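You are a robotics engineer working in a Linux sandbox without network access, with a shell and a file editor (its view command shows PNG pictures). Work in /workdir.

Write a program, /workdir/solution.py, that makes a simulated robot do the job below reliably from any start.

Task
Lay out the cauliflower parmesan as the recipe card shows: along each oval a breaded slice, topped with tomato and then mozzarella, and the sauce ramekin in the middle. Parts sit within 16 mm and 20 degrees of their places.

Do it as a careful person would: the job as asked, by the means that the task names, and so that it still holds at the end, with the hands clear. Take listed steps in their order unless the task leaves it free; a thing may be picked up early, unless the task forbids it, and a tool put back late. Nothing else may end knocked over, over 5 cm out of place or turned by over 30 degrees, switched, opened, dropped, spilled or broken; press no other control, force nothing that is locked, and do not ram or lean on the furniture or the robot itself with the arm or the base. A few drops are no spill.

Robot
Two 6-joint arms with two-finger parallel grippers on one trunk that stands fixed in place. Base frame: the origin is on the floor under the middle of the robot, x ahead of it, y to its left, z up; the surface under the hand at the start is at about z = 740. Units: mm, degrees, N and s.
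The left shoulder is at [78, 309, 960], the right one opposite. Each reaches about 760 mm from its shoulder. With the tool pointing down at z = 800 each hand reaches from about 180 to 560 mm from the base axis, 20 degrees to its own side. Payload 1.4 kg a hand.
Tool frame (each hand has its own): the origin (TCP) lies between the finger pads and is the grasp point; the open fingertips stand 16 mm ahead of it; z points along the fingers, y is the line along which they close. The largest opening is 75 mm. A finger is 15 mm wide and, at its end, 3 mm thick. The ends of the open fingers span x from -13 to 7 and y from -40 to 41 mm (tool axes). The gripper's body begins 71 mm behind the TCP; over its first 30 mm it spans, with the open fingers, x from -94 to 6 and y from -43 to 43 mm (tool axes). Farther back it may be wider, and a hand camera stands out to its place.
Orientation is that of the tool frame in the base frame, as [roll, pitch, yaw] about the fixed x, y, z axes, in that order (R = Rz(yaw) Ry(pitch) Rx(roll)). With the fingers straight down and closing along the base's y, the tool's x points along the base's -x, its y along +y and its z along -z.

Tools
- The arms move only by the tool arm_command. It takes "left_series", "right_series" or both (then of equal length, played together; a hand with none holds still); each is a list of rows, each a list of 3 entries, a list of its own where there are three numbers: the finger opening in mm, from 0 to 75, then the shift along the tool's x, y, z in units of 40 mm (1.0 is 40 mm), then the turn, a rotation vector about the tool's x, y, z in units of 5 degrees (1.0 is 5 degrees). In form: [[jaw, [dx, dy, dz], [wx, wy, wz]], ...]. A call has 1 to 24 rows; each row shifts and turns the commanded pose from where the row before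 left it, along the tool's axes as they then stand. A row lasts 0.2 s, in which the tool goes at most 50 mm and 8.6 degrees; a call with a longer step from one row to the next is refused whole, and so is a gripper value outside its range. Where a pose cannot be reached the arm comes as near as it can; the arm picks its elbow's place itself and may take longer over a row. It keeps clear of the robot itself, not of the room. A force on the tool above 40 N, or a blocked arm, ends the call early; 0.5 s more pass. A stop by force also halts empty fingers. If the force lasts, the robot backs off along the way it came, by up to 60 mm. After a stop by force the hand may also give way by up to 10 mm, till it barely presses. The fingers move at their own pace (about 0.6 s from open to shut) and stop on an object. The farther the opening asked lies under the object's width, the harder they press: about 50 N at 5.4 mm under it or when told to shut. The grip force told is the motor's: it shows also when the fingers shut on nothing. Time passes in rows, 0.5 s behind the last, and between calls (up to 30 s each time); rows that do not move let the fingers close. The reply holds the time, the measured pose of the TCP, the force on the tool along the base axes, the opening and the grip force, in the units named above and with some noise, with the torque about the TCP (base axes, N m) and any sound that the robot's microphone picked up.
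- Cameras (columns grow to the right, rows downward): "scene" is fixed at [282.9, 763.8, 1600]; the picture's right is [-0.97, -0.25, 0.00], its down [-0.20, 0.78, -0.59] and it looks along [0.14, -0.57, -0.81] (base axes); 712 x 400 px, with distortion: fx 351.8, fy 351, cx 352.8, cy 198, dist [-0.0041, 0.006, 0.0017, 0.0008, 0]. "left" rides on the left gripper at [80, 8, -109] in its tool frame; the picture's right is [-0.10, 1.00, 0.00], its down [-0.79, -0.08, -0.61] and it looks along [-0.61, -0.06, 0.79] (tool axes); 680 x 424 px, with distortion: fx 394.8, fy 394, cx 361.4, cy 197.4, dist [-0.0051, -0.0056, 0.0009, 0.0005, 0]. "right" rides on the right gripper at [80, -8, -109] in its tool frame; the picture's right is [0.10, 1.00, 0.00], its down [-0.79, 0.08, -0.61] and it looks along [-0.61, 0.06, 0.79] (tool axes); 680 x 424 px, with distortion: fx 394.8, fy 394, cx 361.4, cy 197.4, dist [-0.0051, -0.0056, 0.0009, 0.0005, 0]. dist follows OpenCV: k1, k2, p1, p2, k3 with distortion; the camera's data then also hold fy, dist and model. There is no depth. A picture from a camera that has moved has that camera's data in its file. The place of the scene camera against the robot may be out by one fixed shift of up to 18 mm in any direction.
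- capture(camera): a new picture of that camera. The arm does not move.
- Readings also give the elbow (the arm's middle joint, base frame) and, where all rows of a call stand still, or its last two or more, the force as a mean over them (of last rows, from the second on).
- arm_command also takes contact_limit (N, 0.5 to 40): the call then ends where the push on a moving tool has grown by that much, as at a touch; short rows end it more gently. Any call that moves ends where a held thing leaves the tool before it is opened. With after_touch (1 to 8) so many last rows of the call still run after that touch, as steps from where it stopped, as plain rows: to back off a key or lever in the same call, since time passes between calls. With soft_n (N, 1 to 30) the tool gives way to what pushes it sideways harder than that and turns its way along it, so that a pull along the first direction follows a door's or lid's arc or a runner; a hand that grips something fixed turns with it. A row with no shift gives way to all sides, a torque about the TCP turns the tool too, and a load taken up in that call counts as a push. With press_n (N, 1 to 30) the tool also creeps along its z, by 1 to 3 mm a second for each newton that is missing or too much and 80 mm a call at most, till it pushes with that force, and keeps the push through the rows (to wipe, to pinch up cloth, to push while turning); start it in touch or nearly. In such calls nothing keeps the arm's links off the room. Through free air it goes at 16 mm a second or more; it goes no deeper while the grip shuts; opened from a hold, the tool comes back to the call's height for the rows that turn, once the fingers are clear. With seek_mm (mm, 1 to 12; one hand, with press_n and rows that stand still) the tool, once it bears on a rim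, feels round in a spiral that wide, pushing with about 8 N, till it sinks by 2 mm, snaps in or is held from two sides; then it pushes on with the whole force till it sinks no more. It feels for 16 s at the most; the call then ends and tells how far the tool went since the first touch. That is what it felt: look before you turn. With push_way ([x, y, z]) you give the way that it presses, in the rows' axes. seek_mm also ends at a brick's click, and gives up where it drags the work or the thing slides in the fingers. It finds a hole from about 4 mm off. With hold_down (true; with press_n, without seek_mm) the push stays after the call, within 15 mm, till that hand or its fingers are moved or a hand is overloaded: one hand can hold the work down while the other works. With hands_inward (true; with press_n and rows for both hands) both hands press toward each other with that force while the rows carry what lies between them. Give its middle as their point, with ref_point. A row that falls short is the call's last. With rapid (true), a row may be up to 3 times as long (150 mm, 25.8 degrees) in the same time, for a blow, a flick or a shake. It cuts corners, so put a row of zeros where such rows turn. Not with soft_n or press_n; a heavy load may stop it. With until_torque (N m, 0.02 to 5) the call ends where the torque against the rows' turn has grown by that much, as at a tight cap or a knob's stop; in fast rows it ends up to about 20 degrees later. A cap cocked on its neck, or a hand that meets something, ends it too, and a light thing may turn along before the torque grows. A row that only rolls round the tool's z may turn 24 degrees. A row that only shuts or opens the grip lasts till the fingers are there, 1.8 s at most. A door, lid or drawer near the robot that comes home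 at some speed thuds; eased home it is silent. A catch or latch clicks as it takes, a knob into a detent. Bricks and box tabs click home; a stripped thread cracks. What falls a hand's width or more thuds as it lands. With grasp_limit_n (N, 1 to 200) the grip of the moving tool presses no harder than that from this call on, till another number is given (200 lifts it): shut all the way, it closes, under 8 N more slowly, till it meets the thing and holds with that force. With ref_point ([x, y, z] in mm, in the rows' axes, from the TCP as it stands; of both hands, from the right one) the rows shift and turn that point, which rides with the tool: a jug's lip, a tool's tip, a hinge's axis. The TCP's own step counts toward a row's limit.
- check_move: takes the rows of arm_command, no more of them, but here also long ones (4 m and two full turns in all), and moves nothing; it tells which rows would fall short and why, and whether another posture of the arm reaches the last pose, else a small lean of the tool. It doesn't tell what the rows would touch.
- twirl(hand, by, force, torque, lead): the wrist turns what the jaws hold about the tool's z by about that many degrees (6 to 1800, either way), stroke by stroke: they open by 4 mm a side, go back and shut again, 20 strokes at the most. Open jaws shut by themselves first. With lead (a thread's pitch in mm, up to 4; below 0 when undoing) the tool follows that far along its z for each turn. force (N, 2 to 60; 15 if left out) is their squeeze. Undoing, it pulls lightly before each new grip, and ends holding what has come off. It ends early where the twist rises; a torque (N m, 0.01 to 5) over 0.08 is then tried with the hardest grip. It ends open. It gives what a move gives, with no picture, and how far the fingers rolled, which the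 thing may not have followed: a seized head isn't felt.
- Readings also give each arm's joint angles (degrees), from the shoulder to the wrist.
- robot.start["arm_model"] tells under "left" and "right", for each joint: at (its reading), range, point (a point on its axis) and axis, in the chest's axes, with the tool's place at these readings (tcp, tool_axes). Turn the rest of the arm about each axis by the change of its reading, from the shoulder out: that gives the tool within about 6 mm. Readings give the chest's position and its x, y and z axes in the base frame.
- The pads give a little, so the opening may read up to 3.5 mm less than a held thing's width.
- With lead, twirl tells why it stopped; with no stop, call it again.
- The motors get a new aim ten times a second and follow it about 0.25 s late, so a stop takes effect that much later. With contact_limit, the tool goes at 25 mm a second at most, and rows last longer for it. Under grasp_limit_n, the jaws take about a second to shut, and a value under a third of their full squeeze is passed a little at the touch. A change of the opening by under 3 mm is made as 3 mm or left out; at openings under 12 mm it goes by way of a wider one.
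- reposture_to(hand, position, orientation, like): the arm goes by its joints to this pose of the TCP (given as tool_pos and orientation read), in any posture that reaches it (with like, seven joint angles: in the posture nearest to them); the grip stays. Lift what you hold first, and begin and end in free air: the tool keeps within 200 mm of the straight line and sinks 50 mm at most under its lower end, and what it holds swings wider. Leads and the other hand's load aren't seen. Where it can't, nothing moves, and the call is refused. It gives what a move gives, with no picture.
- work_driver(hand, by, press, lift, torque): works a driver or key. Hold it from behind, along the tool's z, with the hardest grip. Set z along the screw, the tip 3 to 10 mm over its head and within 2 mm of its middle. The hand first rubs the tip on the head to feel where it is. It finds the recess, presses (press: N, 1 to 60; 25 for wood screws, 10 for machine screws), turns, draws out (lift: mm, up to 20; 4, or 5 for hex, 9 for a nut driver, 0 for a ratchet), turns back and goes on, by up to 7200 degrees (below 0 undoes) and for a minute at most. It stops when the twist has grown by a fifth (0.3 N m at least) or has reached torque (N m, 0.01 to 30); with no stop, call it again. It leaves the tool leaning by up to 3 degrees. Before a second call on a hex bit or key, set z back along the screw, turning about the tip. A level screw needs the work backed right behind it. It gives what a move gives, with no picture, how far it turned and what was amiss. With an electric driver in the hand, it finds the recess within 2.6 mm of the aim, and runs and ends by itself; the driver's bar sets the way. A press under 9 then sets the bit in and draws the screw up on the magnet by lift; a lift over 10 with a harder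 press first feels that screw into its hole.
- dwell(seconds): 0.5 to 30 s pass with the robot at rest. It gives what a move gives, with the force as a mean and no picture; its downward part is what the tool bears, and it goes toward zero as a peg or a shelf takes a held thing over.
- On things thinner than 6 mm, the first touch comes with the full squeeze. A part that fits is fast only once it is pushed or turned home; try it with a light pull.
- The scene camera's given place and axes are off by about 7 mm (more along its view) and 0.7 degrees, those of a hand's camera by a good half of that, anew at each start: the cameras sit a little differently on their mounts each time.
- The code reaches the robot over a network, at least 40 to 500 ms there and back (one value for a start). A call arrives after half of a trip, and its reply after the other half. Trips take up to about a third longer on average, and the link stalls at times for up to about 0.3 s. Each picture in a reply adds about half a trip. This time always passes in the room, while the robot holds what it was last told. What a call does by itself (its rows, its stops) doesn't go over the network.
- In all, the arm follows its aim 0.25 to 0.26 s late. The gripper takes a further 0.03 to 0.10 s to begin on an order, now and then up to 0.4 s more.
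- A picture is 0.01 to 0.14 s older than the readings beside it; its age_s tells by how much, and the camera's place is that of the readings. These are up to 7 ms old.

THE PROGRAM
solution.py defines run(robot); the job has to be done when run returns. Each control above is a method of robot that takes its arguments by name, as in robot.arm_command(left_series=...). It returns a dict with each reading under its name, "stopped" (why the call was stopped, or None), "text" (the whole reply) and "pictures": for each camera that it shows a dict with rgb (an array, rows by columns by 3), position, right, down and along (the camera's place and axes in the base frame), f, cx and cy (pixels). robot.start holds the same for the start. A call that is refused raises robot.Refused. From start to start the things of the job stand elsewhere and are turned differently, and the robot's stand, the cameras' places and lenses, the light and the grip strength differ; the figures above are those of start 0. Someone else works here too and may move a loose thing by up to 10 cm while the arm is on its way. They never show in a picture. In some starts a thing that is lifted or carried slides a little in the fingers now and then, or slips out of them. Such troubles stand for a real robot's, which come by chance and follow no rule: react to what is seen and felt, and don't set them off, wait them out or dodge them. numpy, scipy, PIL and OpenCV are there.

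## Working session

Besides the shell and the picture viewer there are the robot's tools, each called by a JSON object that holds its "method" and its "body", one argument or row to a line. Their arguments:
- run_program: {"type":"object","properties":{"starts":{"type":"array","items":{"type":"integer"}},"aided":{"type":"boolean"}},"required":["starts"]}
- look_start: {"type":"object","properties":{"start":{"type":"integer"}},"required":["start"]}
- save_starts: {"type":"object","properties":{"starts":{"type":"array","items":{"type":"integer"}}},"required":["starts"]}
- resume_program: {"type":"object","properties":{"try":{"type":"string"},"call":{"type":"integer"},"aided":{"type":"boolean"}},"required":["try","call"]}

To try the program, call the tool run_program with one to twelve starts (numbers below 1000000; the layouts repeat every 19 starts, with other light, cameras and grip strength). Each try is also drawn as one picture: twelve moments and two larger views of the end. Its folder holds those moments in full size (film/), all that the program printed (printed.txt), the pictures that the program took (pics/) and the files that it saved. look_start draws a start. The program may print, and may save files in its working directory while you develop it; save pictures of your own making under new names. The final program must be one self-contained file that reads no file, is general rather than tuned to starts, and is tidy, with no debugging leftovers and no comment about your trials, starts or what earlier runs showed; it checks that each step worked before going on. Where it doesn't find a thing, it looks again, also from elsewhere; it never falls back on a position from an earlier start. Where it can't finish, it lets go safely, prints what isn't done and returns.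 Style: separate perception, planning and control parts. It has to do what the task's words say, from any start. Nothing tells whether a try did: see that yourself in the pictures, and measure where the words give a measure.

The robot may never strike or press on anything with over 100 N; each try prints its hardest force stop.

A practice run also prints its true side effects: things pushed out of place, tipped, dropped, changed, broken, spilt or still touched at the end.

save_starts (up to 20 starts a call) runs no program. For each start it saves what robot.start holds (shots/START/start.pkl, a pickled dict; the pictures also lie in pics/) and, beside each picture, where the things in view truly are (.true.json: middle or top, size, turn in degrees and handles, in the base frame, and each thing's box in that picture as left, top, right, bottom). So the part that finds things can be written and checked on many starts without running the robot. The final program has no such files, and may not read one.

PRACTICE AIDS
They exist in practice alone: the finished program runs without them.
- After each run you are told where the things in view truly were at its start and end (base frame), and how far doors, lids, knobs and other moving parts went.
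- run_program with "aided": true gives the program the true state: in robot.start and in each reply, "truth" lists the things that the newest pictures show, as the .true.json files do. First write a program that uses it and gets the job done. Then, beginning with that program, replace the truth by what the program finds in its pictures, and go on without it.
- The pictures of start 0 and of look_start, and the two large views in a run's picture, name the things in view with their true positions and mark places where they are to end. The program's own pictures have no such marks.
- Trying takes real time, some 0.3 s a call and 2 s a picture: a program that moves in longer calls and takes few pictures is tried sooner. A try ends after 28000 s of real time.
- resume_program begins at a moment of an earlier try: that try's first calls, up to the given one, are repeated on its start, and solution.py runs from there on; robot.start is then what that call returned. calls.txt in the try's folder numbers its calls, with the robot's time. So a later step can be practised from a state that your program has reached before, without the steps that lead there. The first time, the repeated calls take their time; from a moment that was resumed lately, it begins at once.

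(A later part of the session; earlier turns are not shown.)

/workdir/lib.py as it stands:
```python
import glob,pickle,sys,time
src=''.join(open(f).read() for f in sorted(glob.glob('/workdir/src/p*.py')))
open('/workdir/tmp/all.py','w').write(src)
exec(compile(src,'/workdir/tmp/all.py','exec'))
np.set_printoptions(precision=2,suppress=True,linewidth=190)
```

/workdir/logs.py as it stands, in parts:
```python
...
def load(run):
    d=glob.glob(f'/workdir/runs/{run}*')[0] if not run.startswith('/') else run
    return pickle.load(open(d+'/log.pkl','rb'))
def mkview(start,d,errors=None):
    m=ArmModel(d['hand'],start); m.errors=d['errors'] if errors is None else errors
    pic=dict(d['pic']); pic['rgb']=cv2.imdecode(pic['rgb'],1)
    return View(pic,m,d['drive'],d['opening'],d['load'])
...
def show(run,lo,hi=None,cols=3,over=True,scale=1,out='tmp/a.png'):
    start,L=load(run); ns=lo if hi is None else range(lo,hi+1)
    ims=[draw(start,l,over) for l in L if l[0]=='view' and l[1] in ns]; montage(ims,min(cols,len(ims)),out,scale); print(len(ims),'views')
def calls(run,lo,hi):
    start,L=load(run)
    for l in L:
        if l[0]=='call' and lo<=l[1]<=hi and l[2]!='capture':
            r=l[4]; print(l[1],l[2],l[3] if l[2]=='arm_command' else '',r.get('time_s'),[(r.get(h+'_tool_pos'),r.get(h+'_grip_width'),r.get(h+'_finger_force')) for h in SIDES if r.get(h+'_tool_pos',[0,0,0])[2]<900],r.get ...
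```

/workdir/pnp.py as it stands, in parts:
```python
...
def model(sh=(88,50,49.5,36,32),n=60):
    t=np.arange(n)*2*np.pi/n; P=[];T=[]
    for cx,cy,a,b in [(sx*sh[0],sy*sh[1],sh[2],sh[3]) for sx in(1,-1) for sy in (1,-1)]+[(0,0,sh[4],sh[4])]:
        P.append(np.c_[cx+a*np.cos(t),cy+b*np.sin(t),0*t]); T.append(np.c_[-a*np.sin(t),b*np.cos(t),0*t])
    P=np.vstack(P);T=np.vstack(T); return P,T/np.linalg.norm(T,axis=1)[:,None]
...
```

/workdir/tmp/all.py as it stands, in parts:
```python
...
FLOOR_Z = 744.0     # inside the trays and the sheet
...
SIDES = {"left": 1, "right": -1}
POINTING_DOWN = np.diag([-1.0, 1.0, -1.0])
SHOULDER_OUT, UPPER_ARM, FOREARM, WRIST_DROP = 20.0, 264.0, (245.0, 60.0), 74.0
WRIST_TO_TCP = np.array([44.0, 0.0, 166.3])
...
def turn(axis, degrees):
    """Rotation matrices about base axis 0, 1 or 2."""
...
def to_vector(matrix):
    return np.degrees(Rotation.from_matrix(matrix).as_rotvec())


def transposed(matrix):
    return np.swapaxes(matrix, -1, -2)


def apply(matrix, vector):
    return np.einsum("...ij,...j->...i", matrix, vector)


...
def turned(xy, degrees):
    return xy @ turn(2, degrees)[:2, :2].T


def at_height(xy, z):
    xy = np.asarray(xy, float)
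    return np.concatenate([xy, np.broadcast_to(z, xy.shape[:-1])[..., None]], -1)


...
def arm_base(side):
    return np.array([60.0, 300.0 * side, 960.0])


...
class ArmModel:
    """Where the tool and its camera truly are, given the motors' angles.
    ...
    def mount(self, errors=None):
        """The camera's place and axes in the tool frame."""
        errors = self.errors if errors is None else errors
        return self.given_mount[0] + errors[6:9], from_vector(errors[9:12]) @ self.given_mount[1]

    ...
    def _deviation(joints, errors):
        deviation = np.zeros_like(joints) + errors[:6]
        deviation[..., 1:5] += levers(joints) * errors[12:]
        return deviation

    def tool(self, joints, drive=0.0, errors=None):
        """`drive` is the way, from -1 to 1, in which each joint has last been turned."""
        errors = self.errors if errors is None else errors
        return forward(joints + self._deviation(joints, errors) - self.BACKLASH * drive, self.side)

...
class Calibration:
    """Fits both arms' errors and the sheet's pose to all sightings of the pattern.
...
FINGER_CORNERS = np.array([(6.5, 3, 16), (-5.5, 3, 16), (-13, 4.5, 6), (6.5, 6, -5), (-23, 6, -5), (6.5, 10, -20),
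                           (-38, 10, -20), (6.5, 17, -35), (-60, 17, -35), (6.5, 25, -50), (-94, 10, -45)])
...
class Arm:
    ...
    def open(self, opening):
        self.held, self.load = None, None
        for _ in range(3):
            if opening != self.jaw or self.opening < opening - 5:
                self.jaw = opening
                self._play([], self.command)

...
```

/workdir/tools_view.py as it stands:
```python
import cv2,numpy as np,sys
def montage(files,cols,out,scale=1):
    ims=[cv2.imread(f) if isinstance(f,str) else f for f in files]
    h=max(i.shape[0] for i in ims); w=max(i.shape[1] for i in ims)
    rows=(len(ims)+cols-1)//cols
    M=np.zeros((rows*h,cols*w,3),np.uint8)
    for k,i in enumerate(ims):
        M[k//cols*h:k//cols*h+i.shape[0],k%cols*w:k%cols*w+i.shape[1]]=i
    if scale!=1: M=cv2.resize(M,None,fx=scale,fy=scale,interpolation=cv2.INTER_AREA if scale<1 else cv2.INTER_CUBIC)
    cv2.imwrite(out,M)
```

```bash
cd /workdir && python -c "
from logs import *
start,L=load('018_start21')
print([l[1] for l in L if l[0]=='view' and 285<l[1]<740])
calls('018_start21',283,295)
calls('018_start21',657,666)
"
```

```text
[290, 293, 302, 306, 309, 311, 314, 316, 318, 321, 324, 327, 330, 332, 335, 338, 340, 343, 345, 348, 350, 354, 359, 361, 363, 366, 369, 373, 376, 378, 380, 383, 387, 390, 392, 395, 399, 401, 403, 406, 409, 413, 416, 419, 423, 428, 431, 433, 435, 437, 440, 445, 447, 449, 451, 453, 456, 459, 462, 465, 467, 469, 472, 476, 479, 482, 485, 489, 492, 494, 496, 501, 505, 508, 511, 514, 521, 524, 529, 531, 533, 536, 540, 543, 546, 549, 555, 559, 562, 565, 567, 570, 573, 576, 579, 582, 585, 587, 590, 592, 595, 598, 601, 605, 609, 613, 616, 620, 626, 629, 634, 636, 639, 641, 646, 651, 665, 669, 672, 676, 678, 681, 684, 686, 688, 690, 693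, 697, 700, 703, 708, 711, 713, 715, 717, 720, 725, 730, 735]
283 arm_command {} 612.4 [([590.1, -82.0, 760.5], 70.0, 0.0)]  
284 arm_command {'grasp_limit_n': 200} 613.6 [([590.2, -82.2, 760.5], 57.0, 0.1)]  
285 arm_command {'grasp_limit_n': 200} 614.6 [([590.2, -82.3, 760.4], 53.0, 0.0)]  
286 arm_command {'grasp_limit_n': 200} 615.7 [([590.3, -82.4, 760.3], 48.3, 1.3)]  
287 arm_command {} 616.7 [([590.3, -82.5, 760.3], 48.3, 1.5)]  
288 arm_command {} 619.9 [([591.5, -82.5, 823.1], 48.3, 1.1)]  
289 arm_command {} 624.1 [([443.7, 130.0, 852.4], 48.3, 1.2)]  
291 arm_command {} 628.4 [([419.9, 202.7, 823.4], 48.3, 1.7)]  
292 arm_command {} 630.0 [([419.7, 204.6, 803.3], 47.9, 0.1)] stopped in row 6 (right hand): the held thing left the tool; the commanded pose is now the measured one 
294 arm_command {} 631.4 [([421.2, 204.8, 804.4], 75.0, 0.0)]  
295 arm_command {} 633.2 [([422.4, 206.4, 820.9], 75.0, 0.0)]  
657 arm_command {} 1623.6 [([494.4, -167.4, 769.6], 69.0, 0.1)]  
658 arm_command {'grasp_limit_n': 200} 1624.8 [([493.8, -168.9, 769.2], 57.0, 0.1)]  
659 arm_command {'grasp_limit_n': 200} 1625.8 [([494.2, -169.9, 769.7], 53.0, 0.0)]  
660 arm_command {'grasp_limit_n': 200} 1626.9 [([495.5, -171.8, 769.9], 48.3, 0.9)]  
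661 arm_command {} 1627.9 [([495.5, -171.9, 769.9], 48.3, 1.2)]  
662 arm_command {} 1631.1 [([496.3, -170.4, 830.1], 48.3, 1.4)]  
663 arm_command {} 1636.5 [([457.4, 215.1, 843.9], 47.9, 0.1)]  
664 arm_command {} 1637.8 [([456.7, 217.2, 843.5], 47.9, 0.1)] stopped in row 1 (left hand): the held thing left the tool; the commanded pose is now the measured one 
666 arm_command {} 1639.2 [([456.7, 217.1, 843.5], 75.0, 0.0)]  
```

```bash
cd /workdir && python -c "
from logs import *
show('018_start21',[293,359,378,492,501,536,665,730,735],over=False,scale=.8)
start,L=load('018_start21')
for n in (293,359,492,536,601,665,730):
    l=[l for l in L if l[0]=='view' and l[1]==n][0]
    print(n,[(t['name'][:5],t['centre'],t['tilt']) for t in l[2]['truth'] if t['name'][:5] in('tomat','bread') and np.linalg.norm(np.array(t['centre'][:2])-[440,215])<70])
"
```

```text
9 views
293 [('bread', [420.0, 209.0, 753.0], 0), ('tomat', [421.0, 212.0, 767.0], 0)]
359 [('bread', [420.0, 209.0, 753.0], 0), ('tomat', [421.0, 212.0, 767.0], 0)]
492 [('bread', [420.0, 209.0, 753.0], 0), ('tomat', [421.0, 212.0, 767.0], 0)]
536 [('bread', [420.0, 209.0, 753.0], 0), ('tomat', [421.0, 212.0, 767.0], 0)]
601 [('bread', [420.0, 209.0, 753.0], 0), ('tomat', [421.0, 212.0, 767.0], 0)]
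665 [('bread', [420.0, 209.0, 753.0], 0), ('tomat', [489.0, 211.0, 761.0], 150), ('tomat', [421.0, 212.0, 767.0], 0)]
730 [('bread', [420.0, 209.0, 753.0], 0), ('tomat', [489.0, 211.0, 761.0], 150), ('tomat', [421.0, 212.0, 767.0], 0)]
```

View /workdir/tmp/a.png

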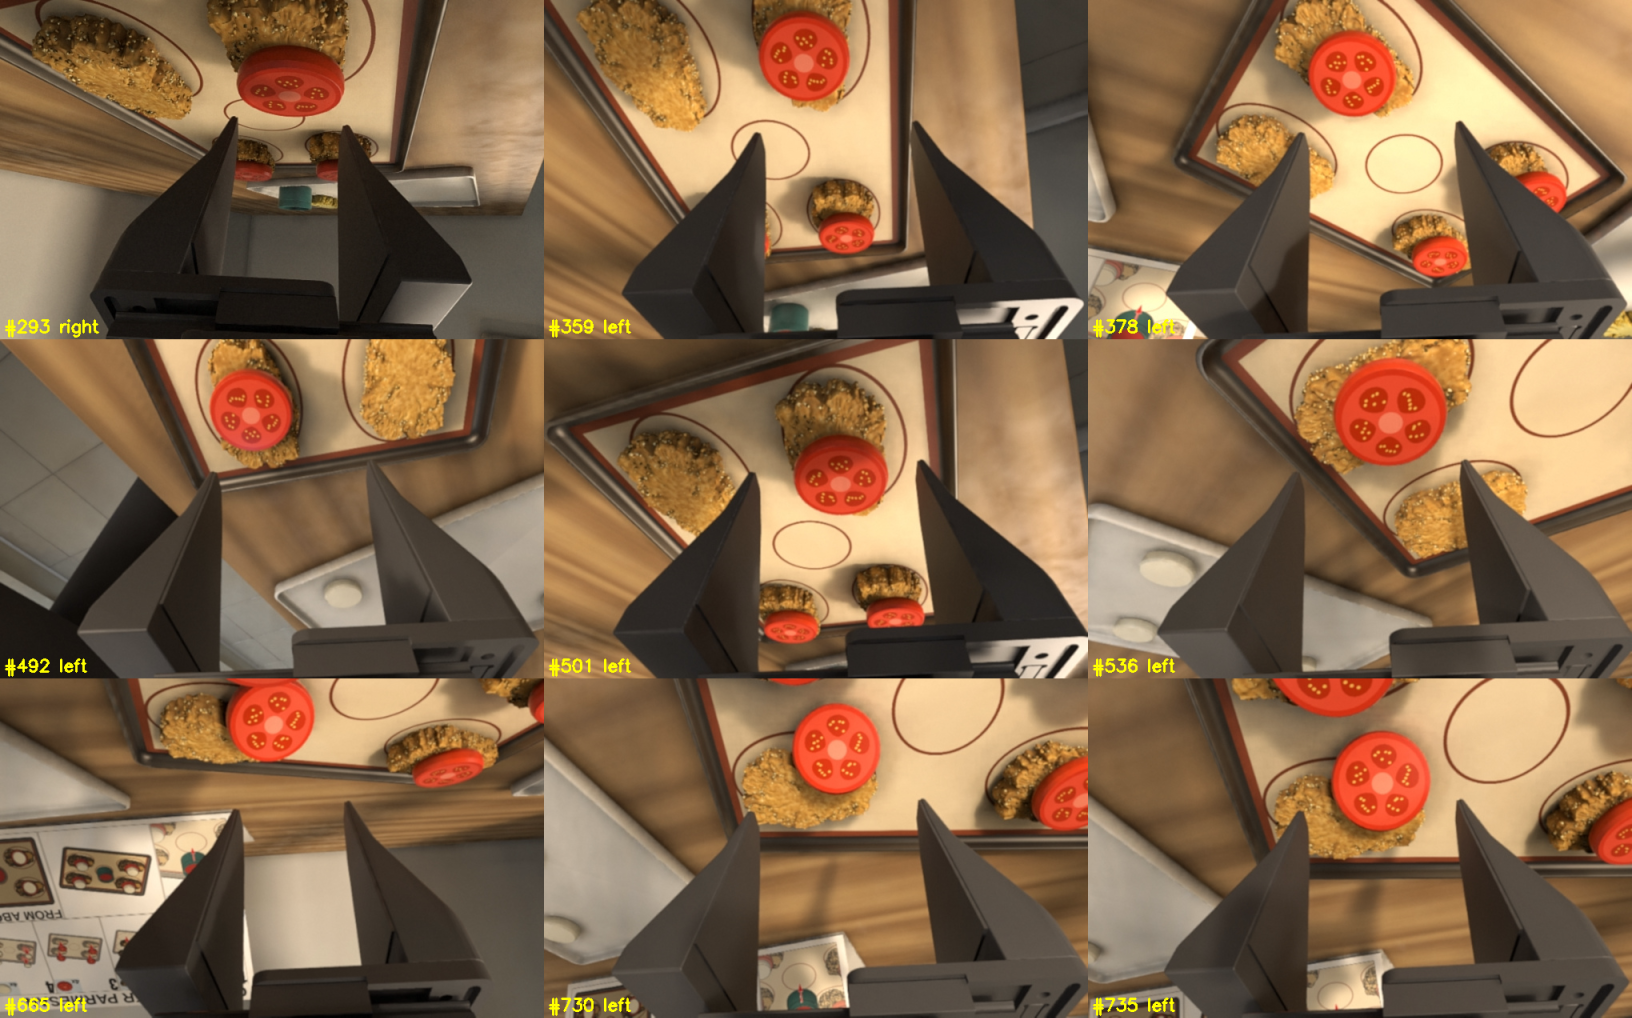

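```bash
cd /workdir && cat > t29.py <<'E'
from logs import *
# held tomato: true middle in the tool frame and its tilt, per view
for run in sys.argv[1:]:
    start,L=load(run); out=[]; t0=None
    for l in L:
        if l[0]=='call' and l[3].get('grasp_limit_n'): t0=l[4]['time_s']; out.append('|') if out[-1:]!=['|'] else 0
        if l[0]!='view' or l[2]['load'] is None: continue
        v=mkview(start,l[2]); p,ax=v.model.tool(v.joints,v.drive)
        T=min(l[2]['truth'],key=lambda t:np.linalg.norm(np.array(t['centre'])-p))
        if T['name'][:5]!='tomat': continue
        c=(np.array(T['centre'])-p); tipz=min((ax@FINGER_CORNERS[0]*[1,1,1])[2],(ax@FINGER_CORNERS[1])[2])
        out.append('#%d %.0fs h%.1f t%d'%(l[1],l[2]['t']-t0,c[2]-tipz,T['tilt']))
    print(run,' '.join(out).replace('| |','|'))
E
python t29.py 018_start20 018_start21 018_start28 018_start29 016_start19 016_start25 016_start26 016_start27
```

```text
018_start20 | #228 10s h4.9 t2 #232 20s h5.3 t1 | #255 10s h1.7 t3 | #278 10s h2.3 t3 | #301 10s h3.9 t3 |
018_start21 | #230 10s h4.5 t2 #231 10s h4.5 t2 | #254 2s h1.1 t0 #256 5s h-0.1 t3 #259 14s h4.2 t3 #260 14s h4.2 t3 #264 21s h4.7 t1 #266 23s h4.3 t1 | #290 8s h2.7 t2 #293 14s h-20.0 t0 | #665 11s h-56.7 t0 | #744 6s h-1.5 t146 #747 11s h-1.8 t150 #749 13s h-4.8 t179 #751 15s h-4.1 t180 |
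018_start28 | #249 4s h3.0 t1 #251 10s h6.1 t1 #254 17s h6.7 t2 | #296 10s h4.0 t3 | #326 12s h5.3 t3 | #354 11s h6.4 t3 |
018_start29 | #230 12s h3.2 t3 | #262 11s h5.7 t2 | #289 2s h3.1 t0 #293 13s h2.3 t4 | #315 11s h5.9 t3 |
016_start19 | #255 12s h2.8 t1 | #284 4s h0.8 t2 #287 12s h5.1 t2 #291 19s h5.5 t1 #293 22s h5.6 t0 #295 23s h5.5 t0 | #316 11s h5.0 t2 | #345 8s h1.9 t2 |
016_start25 | #245 9s h5.1 t1 | #273 9s h3.8 t2 | #304 2s h3.3 t0 #308 13s h5.4 t2 | #338 10s h-1.7 t1 | #369 8s h5.0 t3 #373 16s h4.9 t1 |
016_start26 | #262 10s h5.3 t3 | #285 4s h1.3 t3 #288 13s h5.2 t3 #290 17s h4.2 t3 | #321 2s h1.5 t1 #323 5s h2.3 t2 #325 10s h-0.3 t2 #326 10s h-0.3 t2 | #369 11s h4.7 t1 |
016_start27 | #250 9s h6.2 t2 | #275 11s h5.9 t3 | #304 10s h0.6 t1 | #340 9s h4.8 t2 |
```

```bash
cd /workdir && cat t24.py; for r in runs/01[1-4]_* runs/015_start3 runs/016_start19 runs/018_start20; do echo -n "$r: "; [ -f $r/trace.txt ] && F=$r/trace.txt || F=$r/printed.txt; awk '/^#[0-9]+ (left|right)/{k=$3} /grip/{if(k=="tomato")printf "%s/%s ",$3,$4}' $F; echo; done; diff <(grep -n "squash" src_v1/*.py src_v2/*.py) /dev/null | cut -c1-200
```

```text
from logs import *
for run in sys.argv[1:]:
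  start,L=load(run); C=[l for l in L if l[0]=='call' and l[2]!='capture']
  for i,l in enumerate(C):
    if l[3].get('grasp_limit_n',200)<200:
        h=min(SIDES,key=lambda h:l[4][h+'_tool_pos'][2]); s=[]
        for m in C[i:i+9]:
            if m[4][h+'_grip_width']>59: break
            s.append('%.1f/%.1f'%(m[4][h+'_grip_width'],m[4][h+'_finger_force']))
        if l[3]['grasp_limit_n']!=3: print(run[-2:],l[1],l[3]['grasp_limit_n'],' '.join(s))
runs/011_start0: 
runs/012_start1: 43.2/4.7 43.7/3.9 43.7/4.2 43.4/3.3 
runs/012_start2: 43.3/4.5 42.9/4.2 44.0/0.7 44.0/1.0 44.0/3.2 
runs/012_start3: 44.5/1.3 44.5/1.4 44.9/0.3 43.3/1.4 43.3/3.6 
runs/012_start4: 44.0/3.9 44.4/1.2 
runs/013_start0: 
runs/014_start0: 
runs/015_start3: 48.4/1.1 46.4/1.6 46.8/1.4 46.4/2.0 
runs/016_start19: 45.4/3.1 48.7/1.0 47.0/2.6 46.2/1.5 
runs/018_start20: 48.0/0.9 48.3/1.6 46.7/1.5 48.0/1.2 
1,4d0
< src_v2/p1_things.py:59:    squash: float = 0.0         # how far it may be squeezed, if it is soft
< src_v2/p1_things.py:73:TOMATO = Kind("tomato slice", 4, circle(26), 11, (1, -1, 0), 0.3, width=52, grip_force=2.5, squash=7.5, heft=0.4)
< src_v2/p7_control.py:188:        if kind.squash:
< src_v2/p7_control.py:189:            for self.jaw in (kind.width - kind.squash + np.array([12.0, 8.0, 4.0, 0.0])).tolist():
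```

```bash
cd /workdir && cat > t30.py <<'E'
from lib import *
R=pickle.load(open('tmp/R.pkl','rb'))
NOISE=Calibration.NOISE
wh=Calibration([])._whitener
def prep(r,h):
    run,S,T,TS,M=r
    S=[s for s in S if s[0]==h and not s[6]]; T=[t for t in T if t[0]==h]
    s=[np.array(c) for c in zip(*[(s[1],s[2],s[3],s[4],wh(s[5])) for s in S])]
    t=[np.array(c) for c in zip(*[t[1:] for t in T])] if T else None
    return s,t
D={(r[0],h):prep(r,h) for r in R for h in SIDES}
# extended model: errors[16:18] base tilt, [18:21] base shift, [21:25] link lengths
def fwd(joints,side,e):
    q=np.moveaxis(joints,-1,0); A=turn(0,e[16])@turn(1,e[17])
    axes=A@turn(2,q[0]); point=arm_base(side)+e[18:21]+axes@[SHOULDER_OUT,0,0]
    for angle,link in ((q[1],[0,0,UPPER_ARM+e[21]]),(q[2]-90,[FOREARM[0]+e[22],0,FOREARM[1]]),(q[3]-90,[0,0,-WRIST_DROP-e[23]])):
        axes=axes@turn(1,angle); point=point+axes@link
    axes=axes@turn(0,q[4])@turn(2,q[5])@POINTING_DOWN
    return point+axes@WRIST_TO_TCP,axes
def cam(m,joints,drive,e):
    j=joints+m._deviation(joints,e[:16])-m.BACKLASH*drive
    j=j+e[24:30]*np.radians(joints-[0,30,90,40,0,0])
    p,a=fwd(j,m.side,e); s,ma=m.mount(e[:16]); return p+a@s,a@ma
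def res(m,d,e,sheet):
    (joints,drive,sp,sa,W),t=d
    p,a=cam(m,joints,drive,e); ts=turn(2,-sheet[2])
    r=apply(W,np.hstack([(p-at_height(sheet[:2],FLOOR_Z))@ts.T-sp,to_vector(ts@a@transposed(sa))])).ravel()
    if t is None: return r,np.zeros((0,3))
    p,a=cam(m,t[0],t[1],e); return r,p+apply(a,t[2])-t[3]
def fit(r,usual,spread,use_t):
    run,S,T,TS,M=r; free=spread>0; n=free.sum()
    def split(x):
        E=np.tile(usual,(2,1)); E[:,free]+=x[:2*n].reshape(2,n)*spread[free]; return E,x[2*n:]
    def f(x):
        E,sheet=split(x); out=[x[:2*n]]
        if use_t: out.append((sheet-np.r_[TS[0],TS[1]])/[.4,.4,.4])
        for h,e in zip(SIDES,E):
            m=M[h][0]; a,b=res(m,D[run,h],e,sheet); out.append(a)
            s,ax=m.mount(e[:16]); s0,ax0=m.mount(M[h][1]); out.append((ax.T@s-ax0.T@s0)/[.3,.3,.6])
            if use_t: out.append((b/[1.5,1.5,3]).ravel())
        return np.concatenate(out)
    s=least_squares(f,np.r_[np.zeros(2*n),TS[0],TS[1]],loss='soft_l1',f_scale=2,max_nfev=15)
    E,sheet=split(s.x)
    ev=s.cost+0.5*np.linalg.slogdet(s.jac.T@s.jac)[1]
    return ev,E,sheet,[res(M[h][0],D[run,h],e,sheet)[1] for h,e in zip(SIDES,E)]
U=np.r_[ArmModel.USUAL,np.zeros(14)]; S0=np.r_[ArmModel.SPREAD,np.zeros(14)]
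def study(name,u,s,show=False):
    F=[fit(r,u,s,True) for r in R]; E=np.array([f[1] for f in F])
    print(name,'neg evidence %.0f'%sum(f[0] for f in F))
    if show:
        fr=s>0; print(' meanL',E[:,0].mean(0)[fr]); print(' meanR',E[:,1].mean(0)[fr]); print(' sd   ',(E-E.mean(0)).reshape(-1,30).std(0)[fr])
    return F
if __name__=='__main__':
    study('base',U,S0,True)
    for nm,idx,v in (('tilt',[16,17],.5),('shift',[18,19,20],2),('links',[21,22,23],2),('gain',range(24,30),.5)):
        s=S0.copy(); s[list(idx)]=v; study(nm,U,s,True)
E
time python t30.py
```

```text
base neg evidence 2029
 meanL [ 0.31 -1.27  0.41 -0.68 -0.37  0.7   0.74  0.62 -0.04 -0.02 -0.21 -0.02  0.76  0.27  1.46  0.63]
 meanR [ 0.07  0.06 -0.79  0.91 -0.7  -0.05  0.64  0.5  -0.57  0.08  0.12  0.01  0.27  0.2   1.12  0.57]
 sd    [0.62 1.9  1.6  2.13 1.27 2.01 3.54 1.58 4.3  0.24 0.29 0.14 0.65 0.15 0.28 0.12]
tilt neg evidence 1862
 meanL [ 0.2  -0.79  0.51 -0.8  -0.42  0.8   0.52  0.67 -0.12  0.   -0.12 -0.01  0.62  0.25  1.51  0.64  0.09 -0.48]
 meanR [-0.05  0.59 -0.43  0.69 -0.09 -0.11  0.67  0.48 -0.45  0.07  0.12 -0.01  0.13  0.2   1.15  0.62 -0.37 -0.94]
 sd    [0.61 2.54 1.57 2.07 1.36 2.01 3.64 1.58 4.19 0.24 0.28 0.13 0.65 0.16 0.27 0.09 0.21 0.69]
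shift neg evidence 1586
 meanL [ 0.19 -0.87  0.   -0.46 -0.37  0.83  0.65  0.66 -0.02 -0.01 -0.2  -0.02  0.6   0.21  1.4   0.62 -0.7   1.39 -0.42]
 meanR [ 0.06 -0.25 -0.13  0.52 -0.69  0.03  0.67  0.51 -0.48  0.07  0.1   0.05  0.41  0.25  1.12  0.63  2.05  0.63  2.16]
 sd    [0.42 0.46 0.39 1.93 1.3  2.16 3.41 1.58 4.22 0.23 0.26 0.12 0.26 0.09 0.21 0.07 7.06 1.75 1.12]
links neg evidence 1923
 meanL [ 0.3  -0.68 -0.21 -0.41 -0.36  0.67  0.53  0.62  0.07 -0.01 -0.19 -0.07  0.57  0.14  1.23  0.61 -1.57 -1.69 -0.1 ]
 meanR [ 0.06  0.41 -0.66  0.46 -0.7  -0.04  0.51  0.53 -0.35  0.08  0.13  0.01  0.21  0.27  1.08  0.61  1.64 -1.18 -1.49]
 sd    [0.62 1.42 1.36 2.16 1.27 2.   3.49 1.57 4.3  0.25 0.27 0.15 0.45 0.14 0.15 0.11 1.97 2.19 1.23]
gain neg evidence 1877
 meanL [ 0.25 -0.76  0.45 -0.67 -0.36  0.76  0.62  0.6   0.01 -0.03 -0.19 -0.05  0.26  0.19  1.27  0.63 -0.02  0.2  -0.32 -0.06 -0.07  0.02]
 meanR [ 0.15 -0.01 -0.93  1.12 -0.71  0.06  0.53  0.46 -0.4   0.04  0.12  0.03  0.36  0.22  1.04  0.61 -0.26 -0.05  0.01 -0.26 -0.02 -0.04]
 sd    [0.56 1.44 1.64 2.08 1.3  2.05 3.51 1.58 4.23 0.25 0.29 0.14 0.17 0.11 0.2  0.06 0.66 0.67 0.31 0.28 0.15 0.11]
real	0m16.525s
user	0m27.355s
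sys	0m0.032s
```

```bash
cd /workdir && cat > t31.py <<'E'
from t30 import *
# common gauge of the truth frame per run (x,y,yaw,z)
def fit(r,usual,spread,use_t=True,gz=1e-3):
    run,S,T,TS,M=r; free=spread>0; n=free.sum(); usual=np.broadcast_to(usual,(2,30))
    def split(x):
        E=usual.copy(); E[:,free]+=x[:2*n].reshape(2,n)*spread[free]; return E,x[2*n:2*n+3],x[2*n+3:]
    def tom(m,d,e,g):
        a,b=res(m,d,e,np.zeros(3))
        if not len(b): return b
        P=b+d[1][3]; return at_height(turned(P[:,:2],g[2])+g[:2],P[:,2]+g[3])-d[1][3]
    def f(x):
        E,sheet,g=split(x); out=[x[:2*n],g/[10,10,2,gz]]
        out.append((np.r_[turned(sheet[:2],g[2])+g[:2],sheet[2]+g[2]]-np.r_[TS[0],TS[1]])/[.4,.4,.4])
        for h,e in zip(SIDES,E):
            m=M[h][0]; a,b=res(m,D[run,h],e,sheet); out.append(a)
            s,ax=m.mount(e[:16]); s0,ax0=m.mount(M[h][1]); out.append((ax.T@s-ax0.T@s0)/[.3,.3,.6])
            if use_t: out.append((tom(m,D[run,h],e,g)/[1.5,1.5,3]).ravel())
        return np.concatenate(out)
    s=least_squares(f,np.r_[np.zeros(2*n),TS[0],TS[1],0,0,0,0],loss='soft_l1',f_scale=2,max_nfev=15)
    E,sheet,g=split(s.x)
    ev=s.cost+0.5*np.linalg.slogdet(s.jac.T@s.jac)[1]+np.log(gz)
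    return ev,E,g,[tom(M[h][0],D[run,h],e,g) for h,e in zip(SIDES,E)]
def study(name,u,s,show=False,**k):
    F=[fit(r,u,s,**k) for r in R]; E=np.array([f[1] for f in F])
    print(name,'neg evidence %.0f'%sum(f[0] for f in F))
    if show:
        fr=s>0; print(' meanL',E[:,0].mean(0)[fr]); print(' meanR',E[:,1].mean(0)[fr]); print(' sd   ',(E-E.mean(0)).reshape(-1,30).std(0)[fr])
    return F
def tomz(F):
    for i,h in enumerate(SIDES): print(' z',h,np.array([np.median(f[3][i][:,2]) for f in F if len(f[3][i])>2]).round(1), 'xy rms',np.sqrt(np.mean(np.vstack([f[3][i][:,:2] for f in F])**2)).round(1))
if __name__=='__main__':
    F=study('base',U,S0,True); print(np.array([f[2] for f in F]).T); tomz(F)
    tomz(study('no tomatoes',U,S0,use_t=False))
    for nm,idx,v in (('tilt',[16,17],.5),('shift',[18,19,20],2),('links',[21,22,23],2),('gain',range(24,30),.5)):
        s=S0.copy(); s[list(idx)]=v; study(nm,U,s,True)
E
time python t31.py
```

```text
base neg evidence 1591
 meanL [-0.01 -0.63 -0.17 -0.48 -0.38  0.76  0.55  0.62 -0.   -0.02 -0.18 -0.02  0.53  0.21  1.39  0.62]
 meanR [-0.32 -0.29 -0.37  0.88 -0.74  0.13  0.75  0.45 -0.43  0.03  0.08  0.06  0.37  0.16  1.12  0.61]
 sd    [1.23 0.67 0.63 1.89 1.3  2.05 3.52 1.62 4.1  0.24 0.26 0.13 0.28 0.09 0.24 0.08]
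[[ 4.72  3.19 -3.97  0.08 -3.76 -1.16  0.48 -2.21  2.71 -6.1   3.8  -0.27]
 [-2.25 -0.55 -1.12  2.63 -1.26  4.3   3.1   1.31  1.66  3.7   0.75  0.24]
 [ 1.03  3.12 -0.19 -1.38  0.47 -1.25 -1.46  0.9  -0.08  0.24  1.22  0.53]
 [ 0.    0.    0.    0.    0.    0.    0.    0.    0.    0.    0.    0.  ]]
 z left [-1.2  0.2  0.3  0.1  0.5 -1.5 -0.4 -1.7 -0.9 -0.1  0.2] xy rms 1.4
 z right [-2.8 -2.8 -3.4 -1.1 -4.2 -3.  -1.2 -5.5 -2.7 -1.3 -2.  -1.9] xy rms 1.5
no tomatoes neg evidence 1178
 z left [ 0.6  2.3 -0.   1.2  1.2 -2.3 -0.4 -0.4  1.6  0.3  4.8] xy rms 3.9
 z right [-3.9 -7.8 -4.9 -2.3 -7.3 -5.3 -4.  -7.4 -7.7 -5.2 -4.1 -4.6] xy rms 3.0
tilt neg evidence 1459
 meanL [-0.07  0.01 -0.   -0.68 -0.43  0.86  0.26  0.68 -0.09  0.01 -0.07 -0.01  0.37  0.2   1.38  0.63  0.05 -0.64]
 meanR [-0.4  -0.07 -0.15  0.67 -0.18  0.1   0.65  0.42 -0.45  0.02  0.1   0.04  0.24  0.16  1.14  0.61 -0.51 -0.56]
 sd    [1.25 0.96 0.71 1.85 1.37 2.09 3.53 1.59 4.3  0.24 0.26 0.11 0.25 0.13 0.18 0.05 0.22 0.33]
shift neg evidence 1527
 meanL [ 0.01 -0.79 -0.07 -0.44 -0.37  0.82  0.61  0.64 -0.   -0.01 -0.2  -0.02  0.58  0.2   1.39  0.62  0.34  0.56 -0.38]
 meanR [-0.18 -0.24 -0.12  0.53 -0.71  0.09  0.7   0.48 -0.37  0.05  0.09  0.06  0.39  0.24  1.12  0.63  1.11  0.11  2.08]
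 sd    [0.85 0.43 0.39 1.92 1.31 2.15 3.43 1.59 4.09 0.23 0.25 0.11 0.26 0.08 0.21 0.08 3.58 1.4  1.08]
links neg evidence 1534
 meanL [-0.04 -0.36 -0.49 -0.33 -0.37  0.72  0.45  0.61  0.07 -0.01 -0.17 -0.06  0.45  0.15  1.25  0.62 -1.23 -0.73 -0.34]
 meanR [-0.32 -0.02 -0.13  0.39 -0.72  0.06  0.57  0.49 -0.43  0.06  0.1   0.04  0.34  0.24  1.08  0.63  1.46 -1.26 -1.62]
 sd    [1.18 0.57 0.62 1.97 1.29 2.07 3.49 1.6  4.35 0.25 0.26 0.12 0.22 0.09 0.14 0.08 1.39 0.86 0.87]
gain neg evidence 1579
 meanL [-0.19 -0.46  0.01 -0.51 -0.35  0.83  0.49  0.64  0.07 -0.   -0.17 -0.06  0.25  0.18  1.23  0.61 -0.13  0.11 -0.24 -0.07 -0.03  0.01]
 meanR [-0.35 -0.4  -0.32  1.08 -0.75  0.1   0.63  0.45 -0.41  0.03  0.09  0.06  0.34  0.22  1.04  0.61  0.1   0.16  0.01 -0.28 -0.04 -0.02]
 sd    [1.18 0.42 0.52 1.7  1.29 2.1  3.44 1.59 4.23 0.24 0.26 0.12 0.15 0.05 0.15 0.05 0.22 0.33 0.22 0.22 0.13 0.05]
real	0m38.920s
user	1m8.435s
sys	0m0.040s
```

```bash
cd /workdir && cat > t32.py <<'E'
from t31 import *
from multiprocessing import Pool
def job(a):
    nm,idx,v,own=a
    u=np.tile(U,(2,1)); s=S0.copy(); s[idx]=v; upd=np.zeros(30,bool); upd[idx]=True; upd[12:16]=True
    for it in range(4):
        F=[fit(r,u,s) for r in R]; E=np.array([f[1] for f in F]); m=E.mean(0)
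        m[:,12:16]=m[:,12:16].mean(0)
        if not own: m[:]=m.mean(0)
        u[:,upd]=m[:,upd]
    o=[nm,'ev %.0f'%sum(f[0] for f in F),'\n  mean',u[:,upd].round(2).tolist(),'\n  sd',(E-E.mean(0)).reshape(-1,30).std(0)[s>0]]
    G=[fit(r,u,S0) for r in R]; o+=['\n  fixed ev %.0f'%sum(f[0] for f in G)]
    G=[fit(r,u,S0,use_t=False) for r in R]
    for i,h in enumerate(SIDES): o+=['\n  z',h,np.array([np.median(f[3][i][:,2]) for f in G if len(f[3][i])>2]).round(1), 'xy rms',np.sqrt(np.mean(np.vstack([f[3][i][:,:2] for f in G])**2)).round(1)]
    if 16 in idx: o+=['\n  tilts',E[:,:,16:18].reshape(-1,4).T.round(1)]
    return o
if __name__=='__main__':
    for o in Pool(2).imap(job,[('tilt',[16,17],.5,True),('tilt+shift',[16,17,18,19,20],[.5,.5,2,2,2],True),('tilt+links',[16,17,21,22,23],[.5,.5,2,2,2],False),('shift',[18,19,20],2,True)]): print(*o)
E
export OMP_NUM_THREADS=1 OPENBLAS_NUM_THREADS=1; time python t32.py
```

```text
tilt ev 1389 
  mean [[0.25, 0.16, 1.79, 0.74, 0.01, -0.86], [0.25, 0.16, 1.79, 0.74, -0.61, -0.73]] 
  sd [1.26 0.66 0.56 1.83 1.35 2.09 3.56 1.58 4.3  0.25 0.24 0.1  0.18 0.12 0.19 0.06 0.2  0.22] 
  fixed ev 1379 
  z left [-3.5 -1.2 -2.1 -1.9 -0.6 -2.2 -1.5 -2.5 -2.5 -1.7 -1.2] xy rms 2.5 
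  z right [ 0.1 -3.1 -2.9 -2.  -3.7 -4.5 -2.6 -3.9 -4.  -3.5 -2.7 -2.2] xy rms 2.9 
  tilts [[-0.1  0.1  0.1  0.  -0.   0.1 -0.  -0.1  0.1  0.   0.  -0.1]
 [-1.  -0.4 -0.8 -0.7 -0.9 -1.  -1.1 -0.8 -1.2 -0.6 -0.8 -1. ]
 [-0.5 -1.1 -0.5 -0.4 -1.  -0.3 -0.3 -0.7 -1.  -0.6 -0.3 -0.8]
 [-0.7 -0.6 -0.6 -0.5 -0.8 -1.  -0.7 -1.1 -1.  -0.7 -0.3 -0.8]]
tilt+shift ev 1335 
  mean [[0.27, 0.18, 1.68, 0.79, -0.0, -0.83, 1.01, 1.66, -1.33], [0.27, 0.18, 1.68, 0.79, -0.59, -0.71, 1.1, -0.02, 2.88]] 
  sd [1.04 0.29 0.36 1.87 1.37 2.2  3.47 1.56 4.3  0.24 0.22 0.09 0.12 0.1  0.15 0.05 0.19 0.21 2.6  1.26 0.87] 
  fixed ev 1335 
  z left [-2.5 -0.6 -2.5 -1.7 -0.3 -2.7 -1.2 -2.4 -2.  -1.4 -0.2] xy rms 2.9 
  z right [-0.  -4.4 -2.8 -1.1 -3.6 -4.  -1.6 -3.8 -3.7 -3.7 -2.4 -1.9] xy rms 3.0 
  tilts [[-0.1  0.1  0.1 -0.  -0.1 -0.  -0.  -0.1  0.1  0.   0.  -0.2]
 [-1.  -0.4 -0.8 -0.7 -0.9 -0.9 -1.1 -0.8 -0.8 -0.6 -0.8 -1.1]
 [-0.4 -1.  -0.5 -0.4 -0.9 -0.3 -0.4 -0.7 -1.  -0.6 -0.3 -0.5]
 [-0.8 -0.7 -0.6 -0.4 -0.8 -0.8 -0.7 -1.  -0.8 -0.7 -0.3 -1. ]]
tilt+links ev 1434 
  mean [[0.27, 0.15, 1.53, 0.78, -0.25, -0.72, -0.18, -0.62, -0.82], [0.27, 0.15, 1.53, 0.78, -0.25, -0.72, -0.18, -0.62, -0.82]] 
  sd [1.27 0.64 0.55 1.87 1.32 2.06 3.58 1.59 4.45 0.25 0.23 0.09 0.13 0.08 0.12 0.06 0.18 0.28 1.12 0.96 0.65] 
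  fixed ev 1532 
  z left [-1.9 -0.  -1.1 -0.2 -0.9  0.7 -0.1 -0.2 -0.5 -0.8  0.8] xy rms 2.6 
  z right [-1.4 -3.2 -3.9 -2.3 -4.7 -4.4 -3.1 -5.1 -5.4 -4.  -3.1 -2.6] xy rms 2.9 
  tilts [[-0.1  0.1  0.1 -0.  -0.1 -0.1 -0.1 -0.1 -0.1  0.1  0.  -0.1]
 [-1.  -0.4 -0.8 -0.7 -0.9 -1.  -1.2 -0.8 -0.9  0.2 -0.8 -1. ]
 [-0.4 -1.  -0.4 -0.2 -0.9 -0.3 -0.2 -0.5 -0.4 -0.3 -0.2 -0.7]
 [-0.7 -0.6 -0.6 -0.4 -0.7 -0.8 -0.8 -1.1 -0.8 -0.8 -0.2 -0.7]]
shift ev 1510 
  mean [[0.52, 0.35, 1.72, 0.71, 0.4, 1.33, -0.58], [0.52, 0.35, 1.72, 0.71, 2.83, 0.72, 4.52]] 
  sd [0.93 0.42 0.41 1.92 1.3  2.14 3.46 1.6  3.93 0.23 0.26 0.11 0.23 0.1  0.18 0.08 3.19 1.18 0.95] 
  fixed ev 1595 
  z left [-1.4  1.7 -0.7  0.7  0.3 -2.6 -0.1  0.6 -0.  -0.3  3.3] xy rms 3.2 
  z right [-3.7 -5.  -4.7 -1.4 -6.9 -4.7 -4.6 -6.9 -6.  -4.5 -3.1 -2.7] xy rms 3.1
real	1m13.559s
user	2m24.383s
sys	0m0.088s
```

```bash
cd /workdir && cat > t33.py <<'E'
from t30 import *
s=S0.copy(); s[[16,17,18,19,20]]=[1,1,10,6,6]; s[:3]=[1,.6,.6]; s[12:16]=[.15,.1,.2,.1]
u=U.copy(); u[12:16]=[.27,.18,1.7,.79]
F=[fit(r,u,s,True) for r in R]; E=np.array([f[1] for f in F]); print(sum(f[0] for f in F))
np.set_printoptions(precision=1)
print([r[0][9:] for r in R])
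for k,n in ((0,'j1'),(1,'j2'),(2,'j3'),(16,'tx'),(17,'ty'),(18,'x'),(19,'y'),(20,'z')):
    print(n,'L',E[:,0,k],'\n   R',E[:,1,k])
print('sheet',np.array([r[3][0] for r in R]).T.round())
E
export OMP_NUM_THREADS=1 OPENBLAS_NUM_THREADS=1; time python t33.py; python -c "
import pickle,glob
for k in (0,1,2,3):
    s=pickle.load(open('shots/%d/start.pkl'%k,'rb')); print(s['chest position'],s['chest axes'],s['pictures']['scene']['position'])
print(s['arm_model']['left'])"
```

```text
1395.3152843798878
['3', '4', '5', '14', '19', '20', '21', '25', '26', '27', '28', '29']
j1 L [-0.5  0.4  0.1  0.2 -0.2 -0.1  0.   0.1  0.4  0.4  0.2 -0.4] 
   R [-0.3  0.3 -0.2 -0.  -0.6 -0.1  0.3  0.  -1.1  0.3  0.5 -0. ]
j2 L [ 0.2 -0.1 -0.   0.   0.1  0.1  0.3  0.1  0.2 -0.3 -0.   0.3] 
   R [ 0.1 -0.1  0.1 -0.3 -0.1  0.5 -0.1  0.3 -0.  -0.1 -0.1  0.2]
j3 L [-0.1 -0.6  0.1  0.4 -0.1 -0.4 -0.2 -0.3 -0.   0.3  0.   0.6] 
   R [ 0.5  0.5 -0.2 -0.1  0.6  0.1  0.   0.5  0.   0.1 -0.1  0.3]
tx L [-0.1  0.1  0.1  0.  -0.1  0.  -0.1 -0.   0.2  0.   0.1 -0.1] 
   R [-0.4 -1.1 -0.5 -0.3 -0.8 -0.4 -0.4 -0.8 -0.5 -0.5 -0.2 -0.5]
ty L [-1.  -0.3 -0.8 -0.6 -0.9 -0.8 -1.1 -0.7 -0.3 -0.5 -0.8 -1.1] 
   R [-0.7 -0.7 -0.5 -0.  -0.7 -0.7 -0.7 -0.9 -0.4 -0.7 -0.2 -1. ]
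x L [ -1.4 -12.6  -4.6   5.9  -7.    4.9   6.9  -8.4  14.3  -8.9  -4.2  -5. ] 
   R [ 8.5 21.9 -5.8 -8.2 -3.9 -6.9 -7.3 -0.2  4.1 -5.4 10.8  5.5]
y L [-0.1  4.3 -0.9  1.3  1.1  0.8  2.3  1.4  5.5  3.9  1.1  3.5] 
   R [-1.2  3.1 -1.3  0.  -1.8  3.6 -1.3  3.7 -0.4  2.5  4.  -2.3]
z L [-1.8 -0.5 -0.7  0.3 -1.4 -2.9 -3.  -0.7 -0.9  0.6 -0.7  0.9] 
   R [ 1.  -0.6  2.8  4.8  4.7  5.3  2.2  3.9  3.4  3.5  0.7  1. ]
sheet [[436. 483. 391. 489. 495. 330. 491. 489. 500. 490. 453. 338.]
 [ 87.  92. 205. 231. 171. 150. 279. 193. 233. 264. 140. 144.]]
[0.2, -0.1, 959.9] [[1.0, 0.0, 0.0], [0.0, 1.0, 0.0], [0.0, 0.0, 1.0]] [ 282.9  763.8 1600. ]
[-0.1, -0.1, 960.0] [[1.0, 0.0, 0.0], [0.0, 1.0, 0.0], [0.0, 0.0, 1.0]] [-177.6  766.7 1926.6]
[-0.1, 0.1, 959.9] [[1.0, 0.0, 0.0], [0.0, 1.0, 0.0], [0.0, 0.0, 1.0]] [  -9.3 -764.  2262.6]
[-0.1, 0.1, 960.1] [[1.0, 0.0004, 0.0], [-0.0004, 1.0, 0.0], [0.0, 0.0, 1.0]] [-384.5 -872.1 2139.6]
{'at': [-15.6, 7.67, 0.0, 98.46, 75.42, 90.94, -14.96], 'range': [[-148.0, 173.0], [-88.0, 118.0], [0.0, 0.0], [2.0, 175.0], [-88.0, 88.0], [2.0, 178.0], [-118.0, 118.0]], 'point': [[60.0, 300.0, -40.9], [79.3, 305.4, 0.0], [79.3, 305.4, 0.0], [113.2, 314.8, 261.6], [355.9, 382.6, 251.2], [392.0, 392.7, 176.2], [352.9, 382.4, 142.0]], 'axis': [[0.0, 0.0, -1.0], [-0.269, 0.9632, 0.0], [0.0, 0.0, 0.0], [-0.269, 0.9632, 0.0], [-0.269, 0.9632, 0.0], [0.9628, 0.2689, -0.027], [0.0305, -0.0086, 0.9995]], 'slides': [False, False, False, False, False, False, False], 'tcp': [305.0, 383.0, 12.4], 'tool_axes': [[-0.9995, -0.0112, 0.0304], [-0.0109, 0.9999, 0.0089], [-0.0305, 0.0086, -0.9995]]}
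real	0m3.573s
user	0m3.485s
sys	0m0.072s
```

```bash
cd /workdir && cat > t34.py <<'E'
from t30 import *
s=S0.copy(); s[[16,17]]=[1,1]; s[:3]=[1,.7,.7]; s[12:16]=[.2,.15,.3,.15]
u=U.copy(); u[12:16]=[.27,.18,1.7,.79]
np.set_printoptions(precision=1)
s0=s.copy(); s0[16:18]=0
print(sum(fit(r,u,s0,False)[0] for r in R))
F=[fit(r,u,s,False) for r in R]; E=np.array([f[1] for f in F]); print(sum(f[0] for f in F))
for k,n in ((16,'tx'),(17,'ty')):
    print(n,'L',E[:,0,k],'\n   R',E[:,1,k])
print(E.mean(0)[:,:18].round(2).tolist())
# residual structure
rows=[]
for r,f in zip(R,F):
    for h,e in zip(SIDES,f[1]):
        (joints,drive,sp,sa,W),t=D[r[0],h]; m=r[4][h][0]
        p,a=cam(m,joints,drive,e); ts=turn(2,-f[2][2])
        d=(p-at_height(f[2][:2],FLOOR_Z))-sp@ts; w=to_vector(a@transposed(ts.T@sa))
        rows.append(np.c_[np.full(len(d),SIDES[h]),joints,d,w])
rows=np.vstack(rows); np.set_printoptions(precision=2); print('median abs',np.median(np.abs(rows[:,7:]),0))
for sd in (1,-1): print(sd,np.percentile(rows[rows[:,0]==sd,1:7],[5,50,95],axis=0).round().tolist())
E
export OMP_NUM_THREADS=1 OPENBLAS_NUM_THREADS=1; time python t34.py
```

```text
1080.368838915178
1010.8729775144647
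tx L [-0.1  0.   0.1  0.   0.   0.1  0.1 -0.   0.2  0.1  0.  -0.1] 
   R [-0.5 -0.9 -0.  -0.1 -0.2  0.1 -0.3 -0.2  0.3 -0.1  0.1 -0.4]
ty L [-0.9 -0.  -0.6 -0.8 -0.9 -0.6 -1.2 -0.6 -0.7 -0.6 -0.7 -1. ] 
   R [-0.3  1.1 -0.5 -0.9 -0.5 -1.  -0.8 -1.1  0.6 -0.6  0.1 -0.7]
[[0.1, 0.11, 0.02, -0.71, -0.4, 0.8, -0.06, 0.66, 0.25, 0.01, -0.02, -0.01, 0.31, 0.17, 1.75, 0.79, 0.03, -0.71], [-0.35, 0.19, -0.07, 0.22, -0.37, 0.12, 0.25, 0.43, -0.01, 0.02, 0.04, -0.03, 0.3, 0.18, 1.71, 0.79, -0.19, -0.38]]
median abs [0.43 0.45 0.34 0.05 0.06 0.04]
1 [[-34.0, -6.0, 68.0, 42.0, -6.0, -103.0], [-9.0, 16.0, 98.0, 74.0, -1.0, -21.0], [34.0, 39.0, 126.0, 80.0, 4.0, 78.0]]
-1 [[5.0, -8.0, 40.0, 52.0, -7.0, -65.0], [35.0, 24.0, 79.0, 70.0, 2.0, 13.0], [61.0, 60.0, 119.0, 78.0, 10.0, 102.0]]
real	0m5.627s
user	0m5.581s
sys	0m0.036s
```

```bash
cd /workdir && cat > t35.py <<'E'
from t31 import *
import t30,copy
from multiprocessing import Pool
D0=copy.deepcopy(D)
def job(k):
    for key in D:
        if D[key][1] is not None: D[key][1][2][:]=D0[key][1][2]*(1+k)
    u=np.tile(U,(2,1)); u[:,12:16]=[.27,.18,1.7,.79]; u[:,16:18]=[[0,-.83],[-.55,-.7]]; u[:,20]=[-1,2]
    s=S0.copy(); s[:3]=[1,.6,.6]; s[12:16]=[.2,.15,.3,.15]; s[[16,17,20]]=[.3,.3,1.5]; upd=np.zeros(30,bool); upd[[16,17,20]]=True; upd[12:16]=True
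    for it in range(5):
        F=[fit(r,u,s) for r in R]; E=np.array([f[1] for f in F]); m=E.mean(0)
        m[:,12:16]=m[:,12:16].mean(0); u[:,upd]+=1.3*(m-u)[:,upd]
    o=[k,'ev %.0f'%sum(f[0] for f in F),'\n  mean',m[:,upd].round(2).tolist(),m[:,:3].round(2).tolist(),'\n  sd',(E-E.mean(0)).reshape(-1,30).std(0)[s>0]]
    G=[fit(r,u,s,use_t=False) for r in R]
    for i,h in enumerate(SIDES): o+=['\n  z',h,np.array([np.median(f[3][i][:,2]) for f in G if len(f[3][i])>2]).round(1), 'xy rms',np.sqrt(np.mean(np.vstack([f[3][i][:,:2] for f in G])**2)).round(1)]
    return o
if __name__=='__main__':
    for o in Pool(2).imap(job,[0,-.005,-.01,-.015]): print(*o)
E
export OMP_NUM_THREADS=1 OPENBLAS_NUM_THREADS=1; time python t35.py
```

```text
0 ev 1353 
  mean [[0.29, 0.2, 1.97, 0.81, 0.0, -0.8, -1.21], [0.29, 0.2, 1.97, 0.81, -0.59, -0.68, 2.44]] [[-0.14, 0.13, -0.14], [-0.48, 0.03, 0.19]] 
  sd [1.26 0.43 0.43 1.92 1.34 2.11 3.68 1.59 4.45 0.25 0.25 0.09 0.08 0.03 0.08 0.01 0.14 0.16 0.76] 
  z left [ 0.1 -1.  -1.5 -1.9  0.1 -1.9 -0.8 -2.3 -2.2 -1.4 -1.4] xy rms 3.0 
  z right [-0.7 -8.1 -3.7 -3.3 -4.2 -4.2 -3.2 -4.  -4.  -3.4 -3.2 -2.5] xy rms 3.5
-0.005 ev 1232 
  mean [[0.31, 0.19, 1.91, 0.81, 0.0, -0.82, -0.75], [0.31, 0.19, 1.91, 0.81, -0.44, -0.71, 1.55]] [[-0.2, 0.23, -0.18], [-0.51, 0.04, 0.17]] 
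  sd [1.26 0.37 0.42 1.95 1.34 2.09 3.64 1.59 4.04 0.25 0.25 0.09 0.07 0.03 0.08 0.01 0.13 0.15 0.72] 
  z left [ 0.9 -0.3 -1.7 -1.   0.7 -1.4 -0.3 -1.5 -1.3 -0.7  0. ] xy rms 2.7 
  z right [-0.2 -7.7 -2.9 -1.2 -3.4 -3.1 -2.  -3.2 -3.2 -2.5 -2.3 -1.2] xy rms 3.1
-0.01 ev 1159 
  mean [[0.34, 0.19, 1.85, 0.81, 0.01, -0.81, -0.82], [0.34, 0.19, 1.85, 0.81, -0.31, -0.73, 0.47]] [[-0.23, 0.2, -0.13], [-0.47, 0.05, 0.15]] 
  sd [1.25 0.31 0.28 1.89 1.3  2.1  3.55 1.59 4.73 0.25 0.24 0.09 0.06 0.02 0.07 0.   0.13 0.15 0.77] 
  z left [ 1.3  0.5 -0.2 -0.1  1.2 -0.7  0.3 -1.  -0.4  0.1  0.8] xy rms 2.6 
  z right [ 0.5 -7.2 -1.8 -0.6 -2.7 -2.2 -0.9 -2.4 -2.4 -1.6 -1.2 -0.5] xy rms 3.0
-0.015 ev 1118 
  mean [[0.37, 0.19, 1.8, 0.81, 0.02, -0.8, -0.58], [0.37, 0.19, 1.8, 0.81, -0.16, -0.76, -0.55]] [[-0.27, 0.22, -0.14], [-0.47, 0.06, 0.1]] 
  sd [1.25 0.31 0.27 1.9  1.31 2.1  3.55 1.58 4.56 0.25 0.24 0.09 0.06 0.02 0.07 0.   0.12 0.15 0.73] 
  z left [ 2.2  1.   0.8  0.7  1.8 -0.   1.1 -0.1  0.3  0.8  2.5] xy rms 2.7 
  z right [ 0.9 -6.1 -0.8  0.1 -1.9 -1.4  0.1 -1.7 -1.6 -0.9 -0.1 -0. ] xy rms 2.9
real	1m9.676s
user	2m18.076s
sys	0m0.098s
```

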